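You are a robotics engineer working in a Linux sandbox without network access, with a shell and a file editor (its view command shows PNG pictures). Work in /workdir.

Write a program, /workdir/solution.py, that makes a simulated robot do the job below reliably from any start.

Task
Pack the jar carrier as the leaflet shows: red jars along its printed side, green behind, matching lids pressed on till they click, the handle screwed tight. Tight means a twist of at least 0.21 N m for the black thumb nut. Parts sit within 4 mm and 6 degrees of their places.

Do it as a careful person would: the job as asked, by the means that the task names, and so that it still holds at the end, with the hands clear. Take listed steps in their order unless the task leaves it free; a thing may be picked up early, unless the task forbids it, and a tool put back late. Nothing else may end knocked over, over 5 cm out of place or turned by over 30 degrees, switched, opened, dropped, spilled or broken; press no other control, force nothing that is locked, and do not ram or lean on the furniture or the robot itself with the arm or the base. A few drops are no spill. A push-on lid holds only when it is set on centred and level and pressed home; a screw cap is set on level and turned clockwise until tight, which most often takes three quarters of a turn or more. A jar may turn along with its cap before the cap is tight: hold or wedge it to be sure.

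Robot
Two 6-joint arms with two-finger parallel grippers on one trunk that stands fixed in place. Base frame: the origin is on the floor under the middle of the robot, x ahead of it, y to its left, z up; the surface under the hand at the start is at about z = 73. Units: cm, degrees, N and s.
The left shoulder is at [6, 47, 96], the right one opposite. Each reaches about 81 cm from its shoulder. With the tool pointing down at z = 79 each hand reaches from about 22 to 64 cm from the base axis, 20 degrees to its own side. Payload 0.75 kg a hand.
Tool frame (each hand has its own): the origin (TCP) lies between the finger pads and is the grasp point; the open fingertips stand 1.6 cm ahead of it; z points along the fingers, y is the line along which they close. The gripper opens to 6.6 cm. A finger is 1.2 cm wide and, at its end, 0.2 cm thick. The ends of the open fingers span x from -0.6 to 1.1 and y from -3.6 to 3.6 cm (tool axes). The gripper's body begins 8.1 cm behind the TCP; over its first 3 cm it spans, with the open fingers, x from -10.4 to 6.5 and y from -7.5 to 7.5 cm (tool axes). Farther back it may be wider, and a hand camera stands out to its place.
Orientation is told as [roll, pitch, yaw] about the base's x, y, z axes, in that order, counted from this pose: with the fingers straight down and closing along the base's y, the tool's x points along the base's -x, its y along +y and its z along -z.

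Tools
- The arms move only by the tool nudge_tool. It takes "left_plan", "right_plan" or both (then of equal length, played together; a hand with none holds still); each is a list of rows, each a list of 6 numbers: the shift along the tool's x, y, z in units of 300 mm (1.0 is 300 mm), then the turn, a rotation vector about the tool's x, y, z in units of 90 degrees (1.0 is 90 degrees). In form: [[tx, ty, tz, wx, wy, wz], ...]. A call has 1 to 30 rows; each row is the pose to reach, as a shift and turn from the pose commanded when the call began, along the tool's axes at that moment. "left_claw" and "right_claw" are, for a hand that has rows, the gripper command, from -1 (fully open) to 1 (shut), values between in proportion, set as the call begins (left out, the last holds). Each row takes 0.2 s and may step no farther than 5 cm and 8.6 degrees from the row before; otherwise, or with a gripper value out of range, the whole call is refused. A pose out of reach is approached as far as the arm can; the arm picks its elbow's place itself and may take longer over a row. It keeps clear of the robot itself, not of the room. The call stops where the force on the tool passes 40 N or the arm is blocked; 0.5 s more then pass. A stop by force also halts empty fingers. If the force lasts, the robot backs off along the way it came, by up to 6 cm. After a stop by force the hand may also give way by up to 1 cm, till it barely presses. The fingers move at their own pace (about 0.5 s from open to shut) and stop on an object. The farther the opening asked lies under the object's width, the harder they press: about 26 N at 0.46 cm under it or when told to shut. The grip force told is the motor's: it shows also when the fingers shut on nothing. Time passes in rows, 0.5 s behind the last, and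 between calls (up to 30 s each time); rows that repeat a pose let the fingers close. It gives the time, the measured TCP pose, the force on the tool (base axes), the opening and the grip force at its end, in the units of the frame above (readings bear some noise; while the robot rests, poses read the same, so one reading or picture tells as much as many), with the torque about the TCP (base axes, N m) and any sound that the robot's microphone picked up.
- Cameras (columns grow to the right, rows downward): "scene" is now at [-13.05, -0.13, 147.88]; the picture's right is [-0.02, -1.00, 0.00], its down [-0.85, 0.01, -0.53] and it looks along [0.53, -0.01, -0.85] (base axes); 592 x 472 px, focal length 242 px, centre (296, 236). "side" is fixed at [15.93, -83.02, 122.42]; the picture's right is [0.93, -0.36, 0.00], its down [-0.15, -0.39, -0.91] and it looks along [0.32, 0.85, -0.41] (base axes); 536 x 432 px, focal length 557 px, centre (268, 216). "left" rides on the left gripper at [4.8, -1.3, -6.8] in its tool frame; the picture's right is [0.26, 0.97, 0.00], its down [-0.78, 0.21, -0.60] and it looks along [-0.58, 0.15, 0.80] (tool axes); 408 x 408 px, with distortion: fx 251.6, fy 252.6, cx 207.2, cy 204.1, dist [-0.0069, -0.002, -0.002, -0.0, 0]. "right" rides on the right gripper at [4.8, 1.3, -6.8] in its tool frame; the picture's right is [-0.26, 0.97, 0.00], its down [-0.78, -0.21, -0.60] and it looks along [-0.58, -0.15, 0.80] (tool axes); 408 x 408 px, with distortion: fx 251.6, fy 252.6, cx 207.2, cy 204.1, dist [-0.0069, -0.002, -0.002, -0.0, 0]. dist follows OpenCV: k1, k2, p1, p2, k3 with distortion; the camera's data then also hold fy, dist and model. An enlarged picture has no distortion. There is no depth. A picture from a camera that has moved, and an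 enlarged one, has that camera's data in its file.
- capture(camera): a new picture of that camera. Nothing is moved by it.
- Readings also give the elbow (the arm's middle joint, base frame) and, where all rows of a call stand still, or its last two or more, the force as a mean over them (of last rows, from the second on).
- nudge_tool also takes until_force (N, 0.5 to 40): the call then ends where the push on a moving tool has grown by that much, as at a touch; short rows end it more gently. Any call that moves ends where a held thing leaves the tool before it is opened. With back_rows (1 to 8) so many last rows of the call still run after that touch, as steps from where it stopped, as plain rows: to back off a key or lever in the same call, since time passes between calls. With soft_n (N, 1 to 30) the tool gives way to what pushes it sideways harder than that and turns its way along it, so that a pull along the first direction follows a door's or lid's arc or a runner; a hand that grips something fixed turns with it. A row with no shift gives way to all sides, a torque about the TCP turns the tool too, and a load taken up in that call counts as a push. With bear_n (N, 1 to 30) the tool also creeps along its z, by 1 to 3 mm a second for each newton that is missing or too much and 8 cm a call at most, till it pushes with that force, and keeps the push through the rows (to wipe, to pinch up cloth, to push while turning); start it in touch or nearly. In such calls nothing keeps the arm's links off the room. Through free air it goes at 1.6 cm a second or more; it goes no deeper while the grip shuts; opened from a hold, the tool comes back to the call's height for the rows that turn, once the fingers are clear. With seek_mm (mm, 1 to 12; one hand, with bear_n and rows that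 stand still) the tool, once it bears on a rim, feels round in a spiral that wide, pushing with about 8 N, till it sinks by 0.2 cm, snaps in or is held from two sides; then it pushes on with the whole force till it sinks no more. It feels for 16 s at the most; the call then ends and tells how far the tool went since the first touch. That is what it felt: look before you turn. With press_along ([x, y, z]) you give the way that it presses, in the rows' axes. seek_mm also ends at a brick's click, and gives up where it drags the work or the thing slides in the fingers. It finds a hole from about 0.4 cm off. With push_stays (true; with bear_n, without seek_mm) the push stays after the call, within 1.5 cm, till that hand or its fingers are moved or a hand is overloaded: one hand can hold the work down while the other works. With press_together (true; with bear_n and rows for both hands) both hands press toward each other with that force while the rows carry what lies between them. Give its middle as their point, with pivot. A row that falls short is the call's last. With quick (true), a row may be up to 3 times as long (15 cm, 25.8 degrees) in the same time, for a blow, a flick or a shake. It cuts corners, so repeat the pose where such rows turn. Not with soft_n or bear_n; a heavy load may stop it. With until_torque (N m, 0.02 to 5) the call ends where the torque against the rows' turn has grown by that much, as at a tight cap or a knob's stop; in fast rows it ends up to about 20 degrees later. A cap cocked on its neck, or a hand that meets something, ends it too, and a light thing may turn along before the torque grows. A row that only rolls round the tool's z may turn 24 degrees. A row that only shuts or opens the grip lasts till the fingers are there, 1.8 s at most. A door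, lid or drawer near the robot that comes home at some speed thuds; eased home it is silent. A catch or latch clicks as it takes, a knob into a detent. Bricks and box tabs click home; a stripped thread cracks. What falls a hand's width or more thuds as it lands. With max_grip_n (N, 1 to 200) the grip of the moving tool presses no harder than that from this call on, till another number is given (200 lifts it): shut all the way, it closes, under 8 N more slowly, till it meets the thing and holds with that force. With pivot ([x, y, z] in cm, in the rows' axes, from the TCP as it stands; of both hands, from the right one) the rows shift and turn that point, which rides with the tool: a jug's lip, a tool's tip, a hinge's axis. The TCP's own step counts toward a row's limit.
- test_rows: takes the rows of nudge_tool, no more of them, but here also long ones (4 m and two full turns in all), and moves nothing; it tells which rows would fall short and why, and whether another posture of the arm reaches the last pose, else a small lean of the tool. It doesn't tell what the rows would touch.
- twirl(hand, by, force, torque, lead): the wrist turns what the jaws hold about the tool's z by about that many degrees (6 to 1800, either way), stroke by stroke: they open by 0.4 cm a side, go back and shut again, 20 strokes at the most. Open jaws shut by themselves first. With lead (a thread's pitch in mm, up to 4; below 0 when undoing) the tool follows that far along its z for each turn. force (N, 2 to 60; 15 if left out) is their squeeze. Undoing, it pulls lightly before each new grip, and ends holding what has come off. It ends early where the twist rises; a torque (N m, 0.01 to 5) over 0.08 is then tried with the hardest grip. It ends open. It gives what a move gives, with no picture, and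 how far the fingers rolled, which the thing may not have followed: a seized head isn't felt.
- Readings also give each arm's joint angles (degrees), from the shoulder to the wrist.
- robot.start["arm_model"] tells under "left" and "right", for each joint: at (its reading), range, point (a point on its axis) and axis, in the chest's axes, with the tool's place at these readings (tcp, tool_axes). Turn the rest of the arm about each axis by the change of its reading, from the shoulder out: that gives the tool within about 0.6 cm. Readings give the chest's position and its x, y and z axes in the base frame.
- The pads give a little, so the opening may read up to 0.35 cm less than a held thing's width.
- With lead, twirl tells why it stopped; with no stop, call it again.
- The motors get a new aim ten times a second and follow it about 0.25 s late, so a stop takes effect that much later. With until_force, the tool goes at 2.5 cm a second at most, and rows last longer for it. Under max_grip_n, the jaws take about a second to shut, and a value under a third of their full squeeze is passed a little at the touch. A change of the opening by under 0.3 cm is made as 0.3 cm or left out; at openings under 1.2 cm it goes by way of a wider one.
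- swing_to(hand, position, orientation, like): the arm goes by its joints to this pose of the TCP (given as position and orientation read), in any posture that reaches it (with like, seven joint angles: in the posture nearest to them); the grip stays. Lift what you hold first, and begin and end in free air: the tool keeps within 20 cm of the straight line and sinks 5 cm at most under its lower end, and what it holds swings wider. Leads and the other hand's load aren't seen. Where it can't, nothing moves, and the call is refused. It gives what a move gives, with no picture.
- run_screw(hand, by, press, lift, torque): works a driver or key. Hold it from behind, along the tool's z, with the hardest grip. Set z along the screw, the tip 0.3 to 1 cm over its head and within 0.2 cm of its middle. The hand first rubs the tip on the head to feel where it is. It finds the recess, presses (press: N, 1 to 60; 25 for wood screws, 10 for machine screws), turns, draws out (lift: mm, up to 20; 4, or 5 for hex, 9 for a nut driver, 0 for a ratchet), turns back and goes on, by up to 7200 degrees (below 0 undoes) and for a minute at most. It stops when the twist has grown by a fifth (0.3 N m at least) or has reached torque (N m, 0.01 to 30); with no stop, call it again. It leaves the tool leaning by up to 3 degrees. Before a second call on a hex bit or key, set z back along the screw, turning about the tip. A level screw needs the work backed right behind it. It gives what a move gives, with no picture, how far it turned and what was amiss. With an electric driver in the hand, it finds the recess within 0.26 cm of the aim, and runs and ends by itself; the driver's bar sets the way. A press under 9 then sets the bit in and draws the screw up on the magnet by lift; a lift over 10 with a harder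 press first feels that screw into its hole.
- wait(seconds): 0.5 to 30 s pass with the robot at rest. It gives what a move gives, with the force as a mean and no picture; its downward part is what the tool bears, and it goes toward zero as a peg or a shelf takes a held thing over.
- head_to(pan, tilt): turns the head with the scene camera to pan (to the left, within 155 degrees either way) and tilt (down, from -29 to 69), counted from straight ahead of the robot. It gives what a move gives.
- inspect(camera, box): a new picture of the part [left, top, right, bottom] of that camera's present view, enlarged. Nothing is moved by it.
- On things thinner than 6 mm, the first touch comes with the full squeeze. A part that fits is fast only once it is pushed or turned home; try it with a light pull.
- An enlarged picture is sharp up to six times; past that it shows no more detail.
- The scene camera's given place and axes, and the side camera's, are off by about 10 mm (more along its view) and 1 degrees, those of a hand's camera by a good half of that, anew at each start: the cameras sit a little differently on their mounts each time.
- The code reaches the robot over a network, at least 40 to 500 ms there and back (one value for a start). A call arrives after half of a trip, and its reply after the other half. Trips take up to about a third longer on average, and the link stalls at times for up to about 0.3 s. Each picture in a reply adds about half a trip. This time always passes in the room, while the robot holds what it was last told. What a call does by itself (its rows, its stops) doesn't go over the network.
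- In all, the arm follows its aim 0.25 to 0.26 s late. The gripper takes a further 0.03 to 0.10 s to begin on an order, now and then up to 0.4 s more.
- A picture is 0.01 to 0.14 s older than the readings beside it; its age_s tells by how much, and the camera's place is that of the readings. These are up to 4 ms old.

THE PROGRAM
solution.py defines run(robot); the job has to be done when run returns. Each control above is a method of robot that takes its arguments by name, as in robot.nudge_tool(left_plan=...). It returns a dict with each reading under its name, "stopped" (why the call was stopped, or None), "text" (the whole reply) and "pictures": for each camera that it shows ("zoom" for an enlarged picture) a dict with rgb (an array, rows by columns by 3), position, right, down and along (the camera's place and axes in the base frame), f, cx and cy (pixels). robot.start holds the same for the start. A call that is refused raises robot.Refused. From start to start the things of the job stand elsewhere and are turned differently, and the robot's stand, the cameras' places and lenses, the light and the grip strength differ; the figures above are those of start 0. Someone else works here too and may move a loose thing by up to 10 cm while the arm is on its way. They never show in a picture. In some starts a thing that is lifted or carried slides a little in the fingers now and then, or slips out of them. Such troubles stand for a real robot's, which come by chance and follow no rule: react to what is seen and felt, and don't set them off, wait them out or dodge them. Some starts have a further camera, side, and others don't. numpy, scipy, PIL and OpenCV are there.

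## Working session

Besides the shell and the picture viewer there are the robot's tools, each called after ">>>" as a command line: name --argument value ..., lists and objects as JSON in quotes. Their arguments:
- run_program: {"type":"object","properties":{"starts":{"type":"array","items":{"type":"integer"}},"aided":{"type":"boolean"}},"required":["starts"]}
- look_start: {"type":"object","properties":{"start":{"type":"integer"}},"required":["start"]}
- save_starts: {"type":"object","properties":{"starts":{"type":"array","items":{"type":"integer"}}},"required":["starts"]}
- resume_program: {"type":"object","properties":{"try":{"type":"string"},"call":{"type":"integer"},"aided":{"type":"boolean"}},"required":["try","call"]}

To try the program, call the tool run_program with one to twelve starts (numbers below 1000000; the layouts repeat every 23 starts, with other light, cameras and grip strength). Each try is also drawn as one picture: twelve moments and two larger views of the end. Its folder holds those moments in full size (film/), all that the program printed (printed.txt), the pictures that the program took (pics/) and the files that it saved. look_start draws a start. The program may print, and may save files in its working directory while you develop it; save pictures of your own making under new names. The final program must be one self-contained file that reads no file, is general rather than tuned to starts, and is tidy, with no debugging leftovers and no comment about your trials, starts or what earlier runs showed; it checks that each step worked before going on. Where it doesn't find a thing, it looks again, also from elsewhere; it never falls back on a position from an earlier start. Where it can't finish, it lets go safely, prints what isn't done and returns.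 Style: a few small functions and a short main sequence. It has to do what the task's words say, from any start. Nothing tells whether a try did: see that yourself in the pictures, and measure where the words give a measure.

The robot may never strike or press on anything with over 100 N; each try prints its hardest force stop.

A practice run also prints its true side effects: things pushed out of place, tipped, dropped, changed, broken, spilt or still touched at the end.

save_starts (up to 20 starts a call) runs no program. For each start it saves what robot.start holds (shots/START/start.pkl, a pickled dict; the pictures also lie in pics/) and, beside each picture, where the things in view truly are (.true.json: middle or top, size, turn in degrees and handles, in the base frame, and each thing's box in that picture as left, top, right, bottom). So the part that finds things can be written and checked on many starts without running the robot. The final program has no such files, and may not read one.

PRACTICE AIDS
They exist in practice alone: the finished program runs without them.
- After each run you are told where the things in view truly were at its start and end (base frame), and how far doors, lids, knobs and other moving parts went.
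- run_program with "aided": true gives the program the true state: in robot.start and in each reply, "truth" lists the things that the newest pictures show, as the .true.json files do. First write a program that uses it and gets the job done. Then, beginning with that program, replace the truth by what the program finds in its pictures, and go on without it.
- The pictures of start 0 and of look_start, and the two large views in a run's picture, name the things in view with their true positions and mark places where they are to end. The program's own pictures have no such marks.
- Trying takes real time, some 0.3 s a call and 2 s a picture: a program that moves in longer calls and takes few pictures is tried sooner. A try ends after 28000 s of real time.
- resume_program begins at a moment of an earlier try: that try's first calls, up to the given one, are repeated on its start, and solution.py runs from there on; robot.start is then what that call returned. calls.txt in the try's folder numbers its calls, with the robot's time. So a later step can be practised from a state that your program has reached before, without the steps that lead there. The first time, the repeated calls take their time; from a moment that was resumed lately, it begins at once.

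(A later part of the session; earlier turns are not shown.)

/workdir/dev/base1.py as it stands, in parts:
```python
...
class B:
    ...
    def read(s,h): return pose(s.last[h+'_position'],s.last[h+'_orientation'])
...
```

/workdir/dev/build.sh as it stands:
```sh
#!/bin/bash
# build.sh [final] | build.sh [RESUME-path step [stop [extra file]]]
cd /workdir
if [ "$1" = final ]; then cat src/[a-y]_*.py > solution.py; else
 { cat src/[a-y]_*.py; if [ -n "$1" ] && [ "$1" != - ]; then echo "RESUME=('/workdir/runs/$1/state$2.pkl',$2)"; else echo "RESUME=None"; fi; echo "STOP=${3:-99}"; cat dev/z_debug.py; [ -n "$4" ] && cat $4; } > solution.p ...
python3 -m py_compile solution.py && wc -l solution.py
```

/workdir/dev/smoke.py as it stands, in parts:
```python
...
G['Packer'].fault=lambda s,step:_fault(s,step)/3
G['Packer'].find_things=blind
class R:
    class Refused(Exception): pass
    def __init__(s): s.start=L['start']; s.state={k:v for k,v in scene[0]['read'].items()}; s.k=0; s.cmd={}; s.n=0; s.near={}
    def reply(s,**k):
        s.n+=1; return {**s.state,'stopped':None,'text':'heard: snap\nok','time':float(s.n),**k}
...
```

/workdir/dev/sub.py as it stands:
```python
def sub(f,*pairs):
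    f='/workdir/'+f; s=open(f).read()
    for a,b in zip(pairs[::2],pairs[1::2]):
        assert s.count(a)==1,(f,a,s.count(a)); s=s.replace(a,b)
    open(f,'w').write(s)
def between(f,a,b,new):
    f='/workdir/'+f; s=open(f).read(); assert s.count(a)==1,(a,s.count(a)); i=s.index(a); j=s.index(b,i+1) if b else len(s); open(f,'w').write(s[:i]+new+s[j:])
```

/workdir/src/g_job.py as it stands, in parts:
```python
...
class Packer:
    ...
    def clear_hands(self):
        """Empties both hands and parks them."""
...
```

```bash
cd /workdir && cat src/e_planning.py; cat dev/z_debug.py
```

```text
# ---------------------------------------------------------------- planning

REACH, NEAR, NEVER = 59.6, 2.0, 1e3
WIDTHS = {"jar": 5.0, "lid": 5.2, "nut": 2.94, "handle": 2.2, "long divider": 0.5, "short divider": 0.5}
LIFTS = {"carrier": 3.0, "long divider": 12.0, "short divider": 5.5, "jar": 6.0, "lid": 3.0, "handle": 4.5, "nut": 3.0}
LEAN_GAINS = {"long divider": 4.7, "short divider": 6.0, "jar": 9.0, "lid": 8.0, "handle": 6.0, "nut": 0.0}
CRAMPED_GAINS = {"jar": -0.5, "lid": 4.0}
LEANS = (0, 8, 15, 21, 27, 33, 38, 43)
Grasp = namedtuple("Grasp", "tool width cost")
Plan = namedtuple("Plan", "cost hand grasp source goal")
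NO_PLAN = Plan(NEVER, None, None, None, None)


class Step(namedtuple("Step", "kind colour place hand")):
    """A thing's place in the carrier, and the hand that usually brings it."""

    def __str__(self):
        return f"{self.colour} {self.kind}".strip()


STEPS = ([Step("long divider", "", shift(0, 0, FLOOR), "right")]
         + [Step("short divider", "", standing(0, y, 90, FLOOR), "right") for y in (CELL_X, -CELL_X)]
         + [Step(kind, colour, shift(x, y, z), hand)
            for kind, z, hand in (("jar", FLOOR, "left"), ("lid", FLOOR + LID_SEAT, "right"))
            for colour, x in (("green", CELL_X), ("red", -CELL_X)) for y in (-CELL_Y, 0, CELL_Y)]
         + [Step("handle", "", shift(0, 0, POST_TOP), "left")]
         + [Step("nut", "", shift(0, STUD_Y * side, HANDLE_TOP), hand) for hand, side in SIDE.items()])
STAGES = (range(0, 3), range(3, 9), range(9, 15), range(15, 16), range(16, 18))


def pinch(x, y, low, heading, lean):
    """The tool's pose with its fingertips about (x, y), reaching down to `low`, and leaning toward the heading."""
    height = low + 0.6 * np.cos(np.radians(lean)) + 0.48 * abs(np.sin(np.radians(lean)))
    return standing(x, y, heading, height) @ turn("y", -lean) @ DOWN @ shift(-PAD_X, 0, 0.6 - TIP)


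@functools.cache
def grasps(kind, upright=False):
    """The ways to hold a thing, in its own frame."""
    if kind == "carrier":
        spots = [(-6.75, y, 2.7, heading, 0.8, 0.1 * abs(y)) for y in (-7, -5, -2, 0, 2, 5, 7) for heading in (-90, 90)]
        spots += [(x, y, 2.7, 0, 1.8, 1.5) for x in (-5.2, -4) for y in (-STUD_Y, STUD_Y)]
        spots += [(0, y, 8.0, heading, 2.2, 2.5) for y in (-STUD_Y, STUD_Y) for heading in (-90, 90)]
    elif SHAPES[kind].round:
        lows = {"jar": (4.0, 4.4), "lid": (0.25,), "nut": (0.55,)}[kind]
        spots = [(-PAD_X * (kind == "nut"), 0, low, 0, WIDTHS[kind], 2.0 * (low - lows[0])) for low in lows]
    else:
        offsets = {"handle": range(-4, 3), "long divider": range(-3, 4), "short divider": (-4.5, -3.7, -3, -2, -1.2)}
        spots = [(0, y, 0.25 if kind == "handle" else 1.8, 90, WIDTHS[kind], 0.08 * y * y) for y in offsets[kind]]
    return [Grasp(pinch(x, y, low, heading, lean), width, cost + lean / 25 + (lean / 35) ** 4)
            for x, y, low, heading, width, cost in spots for lean in ((0,) if upright else LEANS)]


def stances(kind, pose):
    """The poses in which a thing looks just the same."""
    step = 360 if kind == "carrier" else 15 if SHAPES[kind].round else 180
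    return np.array([pose @ turn("z", angle) for angle in range(0, 360, step)])


@functools.cache
def gripper_points(hand, width):
    """Points on the gripper, and the room that each of them needs."""
    hulls = gripper_hulls(hand, width)
    fingers = np.vstack([np.vstack([corners, skin(corners, 0.45)]) for corners in hulls[:2]])
    body = np.vstack([np.vstack([corners, skin(corners, 1.1)]) for corners in hulls[2:]])
    return np.vstack([fingers, body]), np.r_[np.full(len(fingers), 0.08), np.full(len(body), 0.4)]


def gaps_to(bodies, points, needs=0.0):
    """For each body and each row of points, the least gap between them, up to NEAR."""
    gaps, needs = np.full((len(bodies), len(points)), NEAR), np.broadcast_to(needs, points.shape[:2])
    rows, columns = np.nonzero(points[..., 2] < TABLE + STUD_TOP + 2 * NEAR)
    points, needs = points[rows, columns], needs[rows, columns]
    for gap, (shape, pose) in zip(gaps, bodies):
        corners = apply(pose, shape.corners)
        near = np.flatnonzero(points[:, 2] < corners[:, 2].max() + NEAR + 0.4)
        near = near[(np.abs(points[near, :2] - pose[:2, 3]) < shape.radius + NEAR + 0.4).all(1)]
        local = apply(inv(pose), points[near])
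        np.minimum.at(gap, rows[near], np.min([solid.gaps(local) for solid in shape.solids], 0) - needs[near])
    return gaps


@functools.cache
def gripper_solids(hand, width):
    return [Solid(corners) for corners in gripper_hulls(hand, width)]


def gripper_gaps(bodies, hand, width, tools):
    """For each body and each tool pose, the room to spare between the two. The studs are too thin to be
    met by the gripper's points, so they are tested against its solids."""
    points, needs = gripper_points(hand, round(width, 1))
    gaps = gaps_to(bodies, apply(tools, points), needs)
    for gap, (shape, pose) in zip(gaps, bodies):
        if shape is SHAPES["carrier"]:
            studs = apply(inv(tools) @ pose, STUD_AXES)
            for solid in gripper_solids(hand, round(width, 1)):
                np.minimum(gap, solid.distances(studs).min(1) - STUD_RADIUS - 0.3, out=gap)
    return gaps


@contextlib.contextmanager
def supposing(thing, pose, gone=()):
    """For a while, the thing is believed to have this pose and the others to be gone."""
    base = thing.base
    thing.base = thing.local @ inv(thing.pose) @ pose @ inv(thing.local) @ base
    for other in gone:
        other.lost = True
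    try:
        yield
    finally:
        thing.base = base
        for other in gone:
            other.lost = False


def heading_of(hand, tool):
    """The direction of the arm, and how far the gripper is turned from it."""
    wrist = wrist_reach(hand, tool)
    arm = np.degrees(np.arctan2(wrist[..., 1], wrist[..., 0]))
    return arm, (np.degrees(np.arctan2(-tool[..., 0, 1], tool[..., 1, 1])) - arm + 180) % 360 - 180


def within_reach(hand, tool):
    """The same pose, drawn level toward the shoulder if it is out of reach."""
    wrist = wrist_reach(hand, tool)
    excess = max(0.0, 1 - np.sqrt(REACH ** 2 - wrist[2] ** 2) / norm(wrist[:2]))
    return shift(*(-excess * wrist[:2])) @ tool


def raised(pose, z):
    return shift(0, 0, z - pose[2, 3]) @ pose


def sweep(hand, start, end, step):
    """Poses after `start` up to `end`, about `step` cm apart, with the wrist on a straight line."""
    headings = [sum(heading_of(hand, pose)) for pose in (start, end)]
    first, last = (turn("z", -heading) @ frame(rotation=pose[:3, :3]) for heading, pose in zip(headings, (start, end)))
    bend = untwist(inv(first) @ last)
    count = int(max(norm(end[:3, 3] - start[:3, 3]) / step, abs(headings[1] - headings[0]) / (2.2 * step),
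                    np.degrees(norm(bend)) / (2 * step))) + 1
    poses = []
    for share in np.arange(1, count + 1) / count:
        wrist = shoulder(hand) + (1 - share) * wrist_reach(hand, start) + share * wrist_reach(hand, end)
        heading = (1 - share) * headings[0] + share * headings[1]
        poses.append(frame(wrist) @ turn("z", heading) @ first @ twist(share * bend) @ shift(0, 0, WRIST))
    return poses


class Planner:
    """Chooses grasps, paths and places from what the world is believed to be."""

    def __init__(self, world):
        self.world = world

    def costs(self, hand, tools, widths, bodies, lift, slack):
        """How awkward each tool pose is, if it is to be left straight upward by `lift`."""
        reach = np.maximum(*(norm(wrist_reach(hand, shift(0, 0, z) @ tools), axis=1) for z in (0, lift)))
        twisted = np.abs(heading_of(hand, tools)[1])
        costs = np.where((reach > REACH + slack) | (twisted > 140), NEVER, ramp(reach, 56.5, REACH) ** 2 + (twisted / 110) ** 2)
        for width in set(widths[costs < NEVER]):
            rows = np.flatnonzero((costs < NEVER) & (widths == width))
            points, needs = gripper_points(hand, round(width, 1))
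            points = apply(tools[rows], points)
            height = points[..., 2] - TABLE
            gaps = np.vstack([gripper_gaps(bodies, hand, width, tools[rows]),
                              (height[:, needs > 0.1].min(1) - 0.5).clip(None, NEAR)])
            foreign = (1.5 - self.world.ground_at(points)).clip(0, 4) * ramp(-height, -22, -6) * (self.world.inboard(points) > 2)
            costs[rows] += np.where(gaps < -slack, NEVER, 0.8 / (gaps.clip(0) + 0.15) - 0.8 / (NEAR + 0.15)).sum(0)
            costs[rows] += foreign.max(1)
        return costs

    def stance_costs(self, hand, thing, pose, options, room, slack=0.0):
        """For each grasp, the cost of the best stance of the thing at this pose, and that stance."""
        poses = stances(thing.kind, pose)
        tools = np.vstack([poses @ grasp.tool for grasp in options])
        widths = np.repeat([min(6.6, grasp.width + room) for grasp in options], len(poses))
        with supposing(thing, pose):
            bodies = self.world.bodies(thing if thing.shape.round else None)
        lift = LIFTS[thing.kind] if self.in_carrier(pose) else min(3.0, LIFTS[thing.kind])
        costs = self.costs(hand, tools, widths, bodies, lift, slack).reshape(len(options), -1)
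        return costs.min(1), poses[costs.argmin(1)]

    def in_carrier(self, pose):
        return (np.abs(apply(inv(self.world.carrier.pose), pose[:3, 3])[:2]) < (7.15, 11.45)).all()

    def ends(self, thing, pose, room, upright=False):
        return {hand: self.stance_costs(hand, thing, pose, grasps(thing.kind, upright), room) for hand in SIDE}

    def join(self, thing, sources, goals, upright=False):
        """The best plan between a source and a goal, both as `ends` gives them."""
        options = grasps(thing.kind, upright)
        return min((Plan(grasp.cost + sources[hand][0][k] + goals[hand][0][k], hand, grasp, sources[hand][1][k],
                         goals[hand][1][k]) for hand in sources for k, grasp in enumerate(options)), key=lambda p: p.cost)

    def direct(self, thing, goal):
        upright = thing.kind == "nut" and self.in_carrier(goal)
        return self.join(thing, self.ends(thing, thing.pose, 1.4, upright), self.ends(thing, goal, 0.8, upright), upright)

    def free_spots(self, thing, first, then, reserved, count=12):
        """Roomy spots on the bare table to which one hand can bring a thing for another, the best first."""
        spots = GROUND.reshape(-1, 3)
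        spots = spots[np.abs(spots[:, 1]) < 40]
        spots = spots[np.minimum(self.world.ground_at(spots), self.world.inboard(spots) + 1) > thing.shape.radius + 1.5]
        rim = ring(thing.shape.radius, 0.5, 12)[:, :3]
        near, far = (gaps_to(self.world.bodies(thing) + reserved, spots[:, None] + rim * (k, k, 1)) for k in (1, 1 + 2 / thing.shape.radius))
        easy = {first: max(56, norm(thing.pose[:2, 3] - shoulder(first)[:2]) - 3), OTHER[first]: 56, then: 56}
        beyond = {hand: norm(spots[:, :2] - shoulder(hand)[:2], axis=1) - easy[hand] for hand in SIDE}
        costs = (NEVER * (near.min(0) < 0.8) + (2 * NEAR - near - far).sum(0) + 0.04 * norm(spots - thing.pose[:3, 3], axis=1)
                 + sum(0.05 * beyond[hand].clip(0) ** 2 if hand in (first, then) else 0.2 * (8 - beyond[hand]).clip(0) for hand in SIDE))
        chosen = []
        while len(chosen) < count and costs.min() < NEVER:
            chosen.append(spots[costs.argmin()])
            costs[norm(spots - chosen[-1], axis=1) < 3.5] = NEVER
        return [frame(spot) for spot in chosen]

    def via_table(self, thing, goal, hand, reserved=()):
        """The best plan to set a thing down where that hand can take it on, to `goal` if one is given."""
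        upright, plans = thing.kind == "nut", []
        sources = self.ends(thing, thing.pose, 1.4)
        goals = None if goal is None else self.ends(thing, goal, 0.8, upright)
        first = min(SIDE, key=lambda name: sources[name][0].min() - 6 * (name == hand))
        for spot in self.free_spots(thing, first, hand, list(reserved)):
            there = self.ends(thing, spot, 1.4)
            plan = self.join(thing, {first: sources[first]}, there)
            onward = self.ends(thing, spot, 1.4, True) if upright else there
            rest = onward[hand][0].min() if goal is None else self.join(thing, onward, goals, upright).cost
            plans.append(plan._replace(cost=plan.cost + rest))
        return min(plans, key=lambda plan: plan.cost, default=NO_PLAN)

    def onward(self, things, goal, hand):
        """The best next move of one of the things toward a goal, as (plan, thing, whether it ends on the table)."""
        moves = [(self.direct(thing, goal), thing, False) for thing in things]
        if things and "divider" not in things[0].kind and min(plan.cost for plan, _, _ in moves) > 7:
            thing = min(things, key=lambda thing: norm(thing.pose[:3, 3] - shoulder(hand)))
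            moves.append((self.via_table(thing, goal, hand), thing, True))
        return min(moves, key=lambda move: move[0].cost + 2 * move[2], default=(NO_PLAN, None, False))

    def strain(self, poses, steps):
        """Roughly how hard these steps are to reach, for each pose of the carrier."""
        total = 0.0
        for step in steps:
            places, height = apply(poses, step.place[None, :3, 3])[:, 0], step.place[2, 3] + LIFTS[step.kind] + 22
            handover = 6.0 if step.kind == "jar" else 2.0
            upright, costs = np.sqrt(REACH ** 2 - (TABLE + height - shoulder("left")[2]) ** 2), []
            for hand, side in SIDE.items():
                behind_stud = step.place[0, 3] > 0 and step.place[1, 3] * side > CELL_X
                gain = (CRAMPED_GAINS if behind_stud else LEAN_GAINS)[step.kind]
                short = norm(places[:, :2] - shoulder(hand)[:2], axis=1) - upright - gain
                costs.append(ramp(short, -3, 0) ** 2 + 8 * ramp(short, -0.8, 0.2) + short.clip(0) + handover * (hand != step.hand))
            total += np.min(costs, 0)
        return total

    def slide(self, poses):
        """The carrier's poses on its way to each of these."""
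        start, shares = self.world.carrier.pose, np.linspace(0.15, 1, 8)
        return np.array([[start @ twist(share * untwist(inv(start) @ pose)) for share in shares] for pose in poses])

    def work_poses(self, steps):
        """Poses for the carrier as (cost, pose, things in the way), the best first."""
        carrier = self.world.carrier
        rim = carrier.shape.solids[0].edges[:, :3]
        rim = rim[rim[:, 2] > FLOOR - 0.01][::3]
        poses = twists(np.arange(40, 53), np.arange(-8, 22), TABLE, 0, 0, yaw_of(carrier.pose) + np.arange(-12, 13, 4))
        fixed = [(thing.shape, thing.pose) for thing in self.world.known("rack")]
        poses = poses[(self.world.inboard(apply(poses, rim)).min(1) > 0.5) & (gaps_to(fixed, apply(poses, rim)).min(0) > 0.5)]
        poses = poses[np.argsort(self.strain(poses, steps))[:1200]]
        loose = [thing for thing in self.world.known() if carrier not in thing.chain()]
        gaps = gaps_to([(t.shape, t.pose) for t in loose], apply(self.slide(poses), rim).reshape(len(poses), -1, 3))
        gaps += (1.0 - gaps_to([(t.shape, t.pose) for t in loose], apply(carrier.pose, rim)[None])).clip(0, 0.6)
        prices = np.array([[{"nut": 1.0, "lid": 2.0, "jar": 2.5, "handle": 8.0}.get(thing.kind, NEVER)] for thing in loose])
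        moves = np.array([untwist(inv(carrier.pose) @ pose) for pose in poses])
        costs = (self.strain(poses, steps) + np.where(gaps < 0.9, prices, 0.5 * (NEAR - gaps.clip(None, NEAR))).sum(0)
                 + 0.1 * norm(moves[:, :3], axis=1) + 6 * np.abs(moves[:, 5]))
        while costs.min() < NEVER:
            best = costs.argmin()
            yield costs[best], poses[best], [thing for thing, gap in zip(loose, gaps[:, best]) if gap < 0.9]
            costs[norm(moves[:, [0, 1, 5]] * (1, 1, 12) - moves[best, [0, 1, 5]] * (1, 1, 12), axis=1) < 2.5] = NEVER

    def route(self, hand, start, end, width, load=None, step=3.0):
        """Legs of poses from `start` up, across and down to `end`, as low as is safe."""
        bodies, points = self.world.bodies(load), gripper_points(hand, round(width, 1))[0]
        carried = apply(load.local, load.shape.skin) if load else points[:1]
        lowest = min(start[2, 3], end[2, 3])
        for z in np.r_[np.arange(lowest, TABLE + 26, 1.5), TABLE + 26]:
            first, last = (within_reach(hand, raised(pose, max(z, pose[2, 3]))) for pose in (start, end))
            across = np.array([first] + sweep(hand, first, last, 1.5))
            swept = apply(across, np.vstack([points, carried]))
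            room = np.vstack([gripper_gaps(bodies, hand, width, across), gaps_to(bodies, apply(across, carried)),
                              swept[..., 2].min(1) - TABLE]).min(0)
            away = norm(across[:, None, :2, 3] - [start[:2, 3], end[:2, 3]], axis=2).min(1)
            foreign = (self.world.ground_at(swept) < 0) & (swept[..., 2] < TABLE + 12) & (self.world.inboard(swept) > 2)
            if (room >= 0.9 + 0.9 * ramp(away, 0, 6)).all() and not foreign[away > 6].any():
                break
        return [sweep(hand, a, b, step) for a, b in ((start, first), (first, last), (last, end)) if norm(a - b) > 0.05]

# ================= debug hooks (dev only)
import os, pickle, time, traceback
np.set_printoptions(suppress=True, linewidth=200, precision=2)
DBG = dict(n=0, calls=0, truth=None, t=0.0, pics=True, packer=None)
_print = print
LOGF = open("log.txt", "w")
def dbg(*a):
    _print(f"{DBG['calls']:4d} {DBG['t']:6.1f}", *a, file=LOGF, flush=True)
class Spy:
    def __init__(s, robot): s.r = robot; s.start = robot.start; s.Refused = robot.Refused
    def __getattr__(s, name):
        def call(**k):
            r = getattr(s.r, name)(**k); DBG["calls"] += 1
            if name in ("capture", "inspect"): DBG["pic"] = DBG.get("pic", -1) + 1; list(r["pictures"].values())[0]["n"] = DBG["pic"]
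            if "truth" in r: DBG["truth"] = r["truth"]
            if "time" in r: DBG["t"] = r["time"]
            if name not in ("capture", "inspect"):
                extra = [l for l in r["text"].split("\n") if l.strip() and not l.startswith(("left_", "right_", "time", "chest", "head pan", "truth", "left joints", "right joints"))]
                if extra: dbg("   TEXT", name, " | ".join(extra)[:600])
            return r
        return call
def overlay(view, w, scale=2):
    im = cv2.resize(view.rgb, None, fx=scale, fy=scale, interpolation=cv2.INTER_CUBIC)
    for s in w.sights(view):
        for p in view.project(apply(s.node.pose, s.edges[:, :3])):
            cv2.circle(im, tuple(np.round(((p + .5) * scale - .5) * 16).astype(int).tolist()), 12, (255, 0, 255) if s.node.holder else (0, 255, 255), -1, cv2.LINE_AA, 4)
    return im
def fmt(pose):
    v = untwist(pose); return f"[{v[0]:.2f} {v[1]:.2f} {v[2]:.2f} | {np.degrees(v[3]):.1f} {np.degrees(v[4]):.1f} {np.degrees(v[5]):.1f}]"
def wrap(cls, name, after=None, before=None):
    if not hasattr(cls, name): return
    old = getattr(cls, name)
    def new(self, *a, **k):
        st = before(self, *a, **k) if before else None
        r = old(self, *a, **k)
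        if after: after(self, r, st, *a, **k)
        return r
    setattr(cls, name, new)
wrap(View, "__init__", lambda v, r, st, picture, camera: setattr(v, "n", picture.get("n")))
def _track_b(w, views, things): return [(t, t.pose, inv(views[0].camera.pose) @ t.pose) for t in things], views[0].camera.pose
def _track_a(w, r, st, views, things):
    DBG["n"] += 1; v = views[0]; cam = "scene" if v.camera is w.scene else [h.name for h in w.hands.values() if h.camera is v.camera][0]
    s = "; ".join(f"{t} {r.get(t, -1):.2f} d{v.camera.pose[:3, :3] @ ((inv(v.camera.pose) @ t.pose)[:3, 3] - rel[:3, 3])}" + (f" tilt {tilt_of(t.pose):.1f}" if t.holder else "") for t, p, rel in st[0][:3])
    low = [f"{t}:{x:.2f}" for t, x in r.items() if x < 0.5]
    dbg(f"  look#{DBG['n']} {cam} mean {np.mean(list(r.values()) or [0]):.2f} n{len(r)}", s, "LOW" if low else "", *low)
    if DBG["pics"]:
        cv2.imwrite(f"o{DBG['n']:03d}_{cam}.jpg", overlay(v, w)[..., ::-1], [1, 85])
        pickle.dump(dict(cam=v.camera.pose, f=v.f, centre=v.centre, things=[(t.kind, t.pose, bool(t.holder)) for t in w.known()], call=DBG["calls"], pic=v.n, tools={n: (h.tool.pose, h.width) for n, h in w.hands.items()}), open(f"o{DBG['n']:03d}_{cam}.pkl", "wb"))
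wrap(World, "track", _track_a, _track_b)
def _move_a(arm, r, st, *legs, **k):
    tgt = legs[-1][-1]
    dbg(f" move {arm.name[0]} {[len(l) for l in legs]} to {tgt[:3, 3]} lean {180 - tilt_of(tgt):.0f} err {arm.pose[:3, 3] - tgt[:3, 3]} {np.degrees(norm(untwist(inv(tgt) @ arm.pose)[3:])):.1f} dq {arm.hand.angles - arm.hand.angles_for(tgt)} F {arm.reading('contact_force')} w {arm.hand.width}")
wrap(Arm, "move", _move_a)
MOVES = open("moves.pkl", "wb")
def _send_a(arm, r, st, commands, *a, **k):
    pickle.dump(dict(hand=arm.name, qc=joints_for(arm.name, arm.command), q=arm.hand.angles, q0=st, drag=arm.drag, load=arm.load.kind if arm.load else None, by=traceback.extract_stack()[-3].name, n=len(commands), call=DBG["calls"], F=arm.reading("contact_force"), T=arm.reading("wrist_torque"), qr=arm.reading("joint angles"), bias=arm.bias.copy(), stop=r, z=arm.pose[2, 3]), MOVES); MOVES.flush()
wrap(Arm, "send", _send_a, lambda arm, *a, **k: arm.hand.angles.copy())
wrap(Arm, "press", lambda arm, r, st, tgt, force, *a: dbg(f" press {arm.name[0]} {force} err {arm.pose[:3, 3] - tgt[:3, 3]} {np.degrees(norm(untwist(inv(tgt) @ arm.pose)[3:])):.1f} dq {arm.hand.angles - arm.hand.angles_for(tgt)} F {arm.reading('contact_force')} T {arm.reading('wrist_torque')} w {arm.hand.width}"))
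wrap(Arm, "grip", lambda arm, r, st, *a, **k: dbg(f" grip {arm.name[0]} {a} w {arm.hand.width} f {arm.reading('grasp_force')} F {arm.reading('contact_force')}"))
wrap(Packer, "pick", None, lambda p, arm, thing, plan: dbg(f"PICK {thing} {arm.name} at {thing.pose[:2, 3]} cost {plan.cost:.1f} lean {180 - tilt_of(plan.grasp.tool):.0f} tcp {plan.grasp.tool[:3, 3]}"))
for _n in ("pull", "put_on_table", "bring", "seat", "release", "set_aside", "clear_hands", "find_things", "put_back", "fit_lid", "fit_handle", "fit_nut", "tip_in", "centre"):
    wrap(Packer, _n, None, lambda p, *a, _n=_n, **k: dbg(_n.upper(), *[x[:3, 3] if isinstance(x, np.ndarray) else x for x in a if isinstance(x, (np.ndarray, Thing))]))
def _thr(p, r, st, arm, place):
    c = p.world.carrier; dbg("  THREADED", r, "ends", apply(inv(c.pose) @ arm.load.pose, [(0, y, 0) for y in (-STUD_Y, STUD_Y)]).ravel())
wrap(Packer, "threaded", _thr)
wrap(Arm, "rub", lambda arm, r, st, tgt, *a: dbg(f" rub {a} err {arm.pose[:3, 3] - tgt[:3, 3]} F {arm.reading('contact_force')}"))
wrap(Arm, "roll", lambda arm, r, st, *a, **k: dbg(f" roll {np.round(a, 1)} {r} j6 {arm.hand.angles[5]:.1f} z {arm.pose[2, 3] - TABLE:.2f} F {arm.reading('contact_force')} T {arm.reading('wrist_torque')} w {arm.hand.width}"))
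wrap(Packer, "over_nut", lambda p, r, st, arm, nut, *a: DBG.update(nut=nut))
wrap(Arm, "screw", lambda arm, r, st, *a: dbg(f" SCREW {a} twist {r} nut z {DBG['nut'].pose[2, 3] - TABLE:.2f}"))
wrap(Packer, "inspect", lambda p, r, st, *a: dbg("INSPECT", r, np.array([p.fault(s) for s in STEPS])))
def truth_report(p):
    T = DBG["truth"]
    if not T: return
    T = [t for t in T if "centre" in t]
    c = [t for t in T if t["name"] == "jar carrier"]
    if not c: return
    C = standing(*c[0]["centre"][:2], c[0]["yaw"] + 90); dbg("   TRUE carrier", c[0]["centre"], c[0]["yaw"] + 90, "believed", p.world.carrier.pose[:2, 3], round(yaw_of(p.world.carrier.pose), 1))
    for t in T:
        q = apply(inv(C), np.array(t["centre"]))
        if t is not c[0] and abs(q[0]) < 8 and abs(q[1]) < 12: dbg("   TRUE", t["name"], q, "yaw", t["yaw"] - c[0]["yaw"], "tilt", t["tilt"], t["foot_top_z"])
def _pack_b(p, k):
    step = STEPS[k]; dbg(f"STEP {k} {step.colour} {step.kind}")
    state = dict(world=p.world, overview=p.overview, arms={n: {k: v for k, v in vars(a).items() if k != "robot"} for n, a in p.arms.items()}, calls=DBG["calls"], other={k: v for k, v in vars(p).items() if k not in ("robot", "world", "planner", "arms", "overview")})
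    class P(pickle.Pickler):
        def persistent_id(s, o):
            if isinstance(o, type) and o.__name__ in globals() and globals()[o.__name__] is o and o.__module__ == World.__module__: return ("cls", o.__name__)
            if isinstance(o, Shape): return ("shape", [k for k, v in SHAPES.items() if v is o][0])
    P(open(f"state{k}.pkl", "wb")).dump(state)
    if k >= STOP: raise SystemError("STOP")
wrap(Packer, "achieve", lambda p, r, st, k: (k in (2, 8, 14, 17) and truth_report(p), dbg("   FAULTS", np.array([p.fault(s) for s in STEPS[:k + 1]]))), _pack_b)
def print(*a):
    dbg("PRINT", *a); _print(*[str(x)[:90] for x in a])
wrap(World, "survey", lambda w, r, st, *a, **k: dbg("SURVEY lacking", w.lacking()))
def load_state(p, path):
    class U(pickle.Unpickler):
        def persistent_load(s, i): return globals()[i[1]] if i[0] == "cls" else SHAPES[i[1]]
    st = U(open(path, "rb")).load(); p.world = st["world"]; p.overview = st["overview"]; p.planner = Planner(p.world); DBG["calls"] = st["calls"]; vars(p).update(st["other"])
    for n, a in p.arms.items(): vars(a).update(st["arms"][n])
_run = run
def run(robot):
    t0 = time.time()
    try:
        if RESUME:
            p = Packer.__new__(Packer); p.robot = Spy(robot); p.arms = {n: Arm.__new__(Arm) for n in SIDE}
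            for a in p.arms.values(): a.robot = p.robot
            load_state(p, RESUME[0]); resumed(p, RESUME[1])
        else:
            globals()["STEPS_"] = STEPS; _run(Spy(robot))
    except Exception:
        dbg(' / '.join(l.strip() for l in traceback.format_exc().split(chr(10)) if 'in new' not in l and 'r = old' not in l and '~~' not in l and '^^' not in l)[-700:]); print(traceback.format_exc().strip().split(chr(10))[-1][-200:])
    print("calls", DBG["calls"], "sim", DBG["t"], "real", round(time.time() - t0))
def resumed(p, k):
    for t in p.world.things: vars(t).setdefault("twist", 0.0)
    for a in p.arms.values(): vars(a).setdefault("adrift", False)
    for stage in STAGES:
        for number in stage:
            if number >= k: p.achieve(number)
        if stage[-1] >= k:
            for number in p.inspect(stage): p.achieve(number)
```

```bash
cd /workdir && cat src/c_vision.py | sed -n 1,140p
```

```text
# ---------------------------------------------------------------- what is believed about poses

class Belief:
    """One Gaussian over the small pose errors of all cameras, joints and things."""

    def __init__(self):
        self.mean, self.cov = np.zeros(0), np.zeros((0, 0))

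    def new_slot(self):
        self.mean, self.cov = np.pad(self.mean, (0, 6)), np.pad(self.cov, (0, 6))
        return slice(len(self.mean) - 6, len(self.mean))


class Node:
    """A frame that lies at `base` in its parent's frame, give or take an error that is estimated."""

    def __init__(self, belief, parent, base, doubt):
        self.belief, self.slot = belief, belief.new_slot()
        self.attach(parent, base, doubt)

    def attach(self, parent, base, doubt):
        self.parent, self.base = parent, base
        self.fade(0.0, doubt)

    def put(self, pose, doubt, parent=None):
        self.attach(parent, pose if parent is None else inv(parent.pose) @ pose, doubt)

    def fade(self, keep, doubt):
        """Keeps only that share of what is known of the error, and adds fresh doubt."""
        self.belief.mean[self.slot] *= keep
        self.belief.cov[self.slot] *= keep
        self.belief.cov[:, self.slot] *= keep
        self.belief.cov[self.slot, self.slot] += doubt

    @property
    def local(self):
        return self.base @ twist(self.belief.mean[self.slot])

    @property
    def pose(self):
        return self.local if self.parent is None else self.parent.pose @ self.local

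    def chain(self):
        return [self] if self.parent is None else self.parent.chain() + [self]

    def jacobian(self):
        matrix, pose = np.zeros((6, len(self.belief.mean))), np.eye(4)
        for node in self.chain():
            pose = pose @ node.local
            matrix[:, node.slot] = adjoint(pose)
        return matrix

    def relative_jacobian(self, other):
        """How the errors move this node against the other one, in this node's axes."""
        return adjoint(inv(self.pose)) @ (self.jacobian() - other.jacobian())


IN_HAND = spread((0.25, 0.06, 0.25), (0.8, 4, 0.8))
NUT_IN_HAND = spread((0.25, 0.06, 0.25), (0.5, 1, 0.5))


class Thing(Node):
    """A part of the job. `holder` is the hand that holds it, if one does, `packed` tells that it was put in,
    and `twist` is the greatest twist that it bore."""

    def __init__(self, belief, kind):
        super().__init__(belief, None, np.eye(4), np.zeros((6, 6)))
        self.kind, self.shape = kind, SHAPES[kind]
        self.redness, self.twist, self.lost, self.packed, self.holder = 0.0, 0.0, False, False, None

    @property
    def colour(self):
        return "" if self.kind not in ("jar", "lid") else "red" if self.redness > 0 else "green"

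    @property
    def missing(self):
        return self.lost or isinstance(self.parent, Thing) and self.parent.missing

    def __repr__(self):
        return f"{self.colour} {self.kind}".strip()

    def play(self):
        """How the thing may shift unseen, in the fingers or on what it stands on."""
        if self.holder:
            carry = adjoint(inv(self.local))
            return carry @ (NUT_IN_HAND if self.kind == "nut" else IN_HAND) @ carry.T
        return on_table(0.25, 0 if self.shape.round else 1.2)

    def loosen(self):
        self.fade(1.0, self.play() / 9)

    def hold(self, hand, local):
        self.holder, self.base = hand, local
        self.attach(hand.tool, local, np.zeros((6, 6)))
        self.fade(0.0, self.play() / 4)

    def set_down(self, parent):
        """Takes the thing to be standing level where it is let go."""
        pose, self.holder = self.pose, None
        self.put(standing(*pose[:2, 3], yaw_of(pose), pose[2, 3] if parent else TABLE), self.play(), parent)
        if parent:
            self.fade(1.0, spread((0, 0, 0.15), (1, 1, 0)))


def on_table(cm, degrees):
    return spread((cm, cm, 0.01), (0.02, 0.02, degrees))


# ---------------------------------------------------------------- pictures

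def ramp(value, low, high):
    return np.clip((value - low) / (high - low), 0, 1)


def thinned(rows, count):
    return rows[np.linspace(0, len(rows) - 1, min(count, len(rows))).astype(int)]


def camera_pose(picture):
    axes = np.array([picture["right"], picture["down"], picture["along"]]).T
    return frame(picture["position"], Rotation.from_matrix(axes).as_matrix())


class View:
    """An undistorted picture. `free` is false where the robot or the picture's border is in the way."""

    def __init__(self, picture, camera):
        self.camera, self.f, self.rgb = camera, picture["f"], picture["rgb"]
        self.centre = np.array([picture["cx"], picture["cy"]]) - 0.5
        if "dist" in picture:
            lens, ideal = (np.array([[self.f, 0, self.centre[0]], [0, fy, self.centre[1]], [0, 0, 1]])
                           for fy in (picture["fy"], self.f))
            maps = cv2.initUndistortRectifyMap(lens, np.array(picture["dist"]), None, ideal,
                                               self.rgb.shape[1::-1], cv2.CV_32FC1)
            self.rgb = cv2.remap(self.rgb, *maps, cv2.INTER_CUBIC, borderMode=cv2.BORDER_REPLICATE)
        self.image = np.log(cv2.GaussianBlur(self.rgb.astype(np.float32), (0, 0), 0.6) + 25)
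        self.free = np.pad(np.ones(np.subtract(self.rgb.shape[:2], 8), bool), 4)
        self.ridges, self.paints = None, None
```

```bash
cd /workdir && python3 - <<'E'
exec(open('dev/sub.py').read())
sub('dev/smoke.py',"G['Packer'].find_things=blind\n","G['Packer'].find_things=blind\ndef _ins(s,numbers):\n    s.clear_hands(); return []\nG['Packer'].inspect=_ins\n")
E
dev/build.sh - 0 99; time python3 dev/smoke.py 9; tail -5 /tmp/smoke/log.txt | cut -c1-200
```

```text
2096 solution.py
The carrier is packed.
calls 464 sim 458.0 real 44
 463  457.0  move r [9] to [ 30. -38. 100.] lean 40 err [-0.18 -0.06 -0.06] 0.9 dq [ 0.44 -0.6   0.18 -0.98 -0.33  0.7 ] F [1.9, 0.0, 0.9] w 3.8199999999999994
 464  458.0    TEXT swing_to heard: snap | ok
 464  458.0 CLEAR_HANDS
 464  458.0 PRINT The carrier is packed.
 464  458.0 PRINT calls 464 sim 458.0 real 44
real	0m44.970s
user	0m51.121s
sys	0m0.577s
```

```bash
cd /workdir && dev/build.sh 014_start9 15 99
```

```text
2096 solution.py
```

>>> resume_program --try "014_start9" --call 405 --aided true

```text
start 9: the program ran to its end; ended at 1119 s after 230 calls; force stops 0; side effects: none; picture: runs/019_start9/film.png
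truly, at the start (base frame, cm): jar carrier middle [52.0, 5.2, 80.5], turned -90.0 degrees; long divider middle [42.6, -22.9, 75.4], turned -98.0 degrees; short divider middle [35.6, -21.9, 75.4], turned -98.0 degrees; short divider middle [39.1, -22.4, 75.4], turned -98.0 degrees; smooth paste jar middle [38.3, 22.0, 76.4], turned -118.0 degrees; smooth paste jar middle [53.6, 21.5, 76.4], turned -80.0 degrees; smooth paste jar middle [60.8, 20.8, 76.4], turned -92.0 degrees; crunchy paste jar middle [43.9, 30.7, 76.4], turned -104.0 degrees; crunchy paste jar middle [52.8, 30.9, 76.4], turned -97.0 degrees; crunchy paste jar middle [63.1, 29.1, 76.4], turned -94.0 degrees; carrier handle middle [53.0, 36.5, 73.8], turned 0.0 degrees; red jar lid middle [50.5, -12.6, 73.7], turned -76.0 degrees; red jar lid middle [55.6, -21.1, 73.7], turned -90.0 degrees; red jar lid middle [51.6, -31.6, 73.7], turned -69.0 degrees; green jar lid middle [61.7, -12.7, 73.7], turned -110.0 degrees; green jar lid middle [62.5, -21.4, 73.7], turned -91.0 degrees
truly, at the end (base frame, cm): jar carrier middle [39.9, 4.5, 80.5], turned -89.0 degrees; long divider middle [39.8, 4.4, 75.6], turned -89.0 degrees; short divider middle [39.8, 7.7, 75.6], turned -180.0 degrees; short divider middle [39.8, 1.1, 75.6], turned -179.0 degrees; smooth paste jar middle [36.7, 4.6, 77.2], turned -132.0 degrees; smooth paste jar middle [36.8, -2.2, 77.2], turned -80.0 degrees; smooth paste jar middle [36.5, 11.2, 77.2], turned 14.0 degrees; crunchy paste jar middle [43.1, 4.5, 77.2], turned -164.0 degrees; crunchy paste jar middle [43.1, 11.0, 77.2], turned -97.0 degrees; crunchy paste jar middle [43.3, -2.0, 77.2], turned -154.0 degrees; carrier handle middle [39.8, 4.5, 85.6], turned -89.0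 degrees; red jar lid middle [36.7, 4.6, 80.3], turned -91.0 degrees; red jar lid middle [36.8, -2.2, 80.3], turned -151.0 degrees; red jar lid middle [36.5, 11.2, 80.3], turned 37.0 degrees; green jar lid middle [43.1, 4.5, 80.3], turned -94.0 degrees; green jar lid middle [43.3, -2.0, 80.3], turned -88.0 degrees
Looking again: the nut is off its place
calls 635 sim 1116.5 real 818
```

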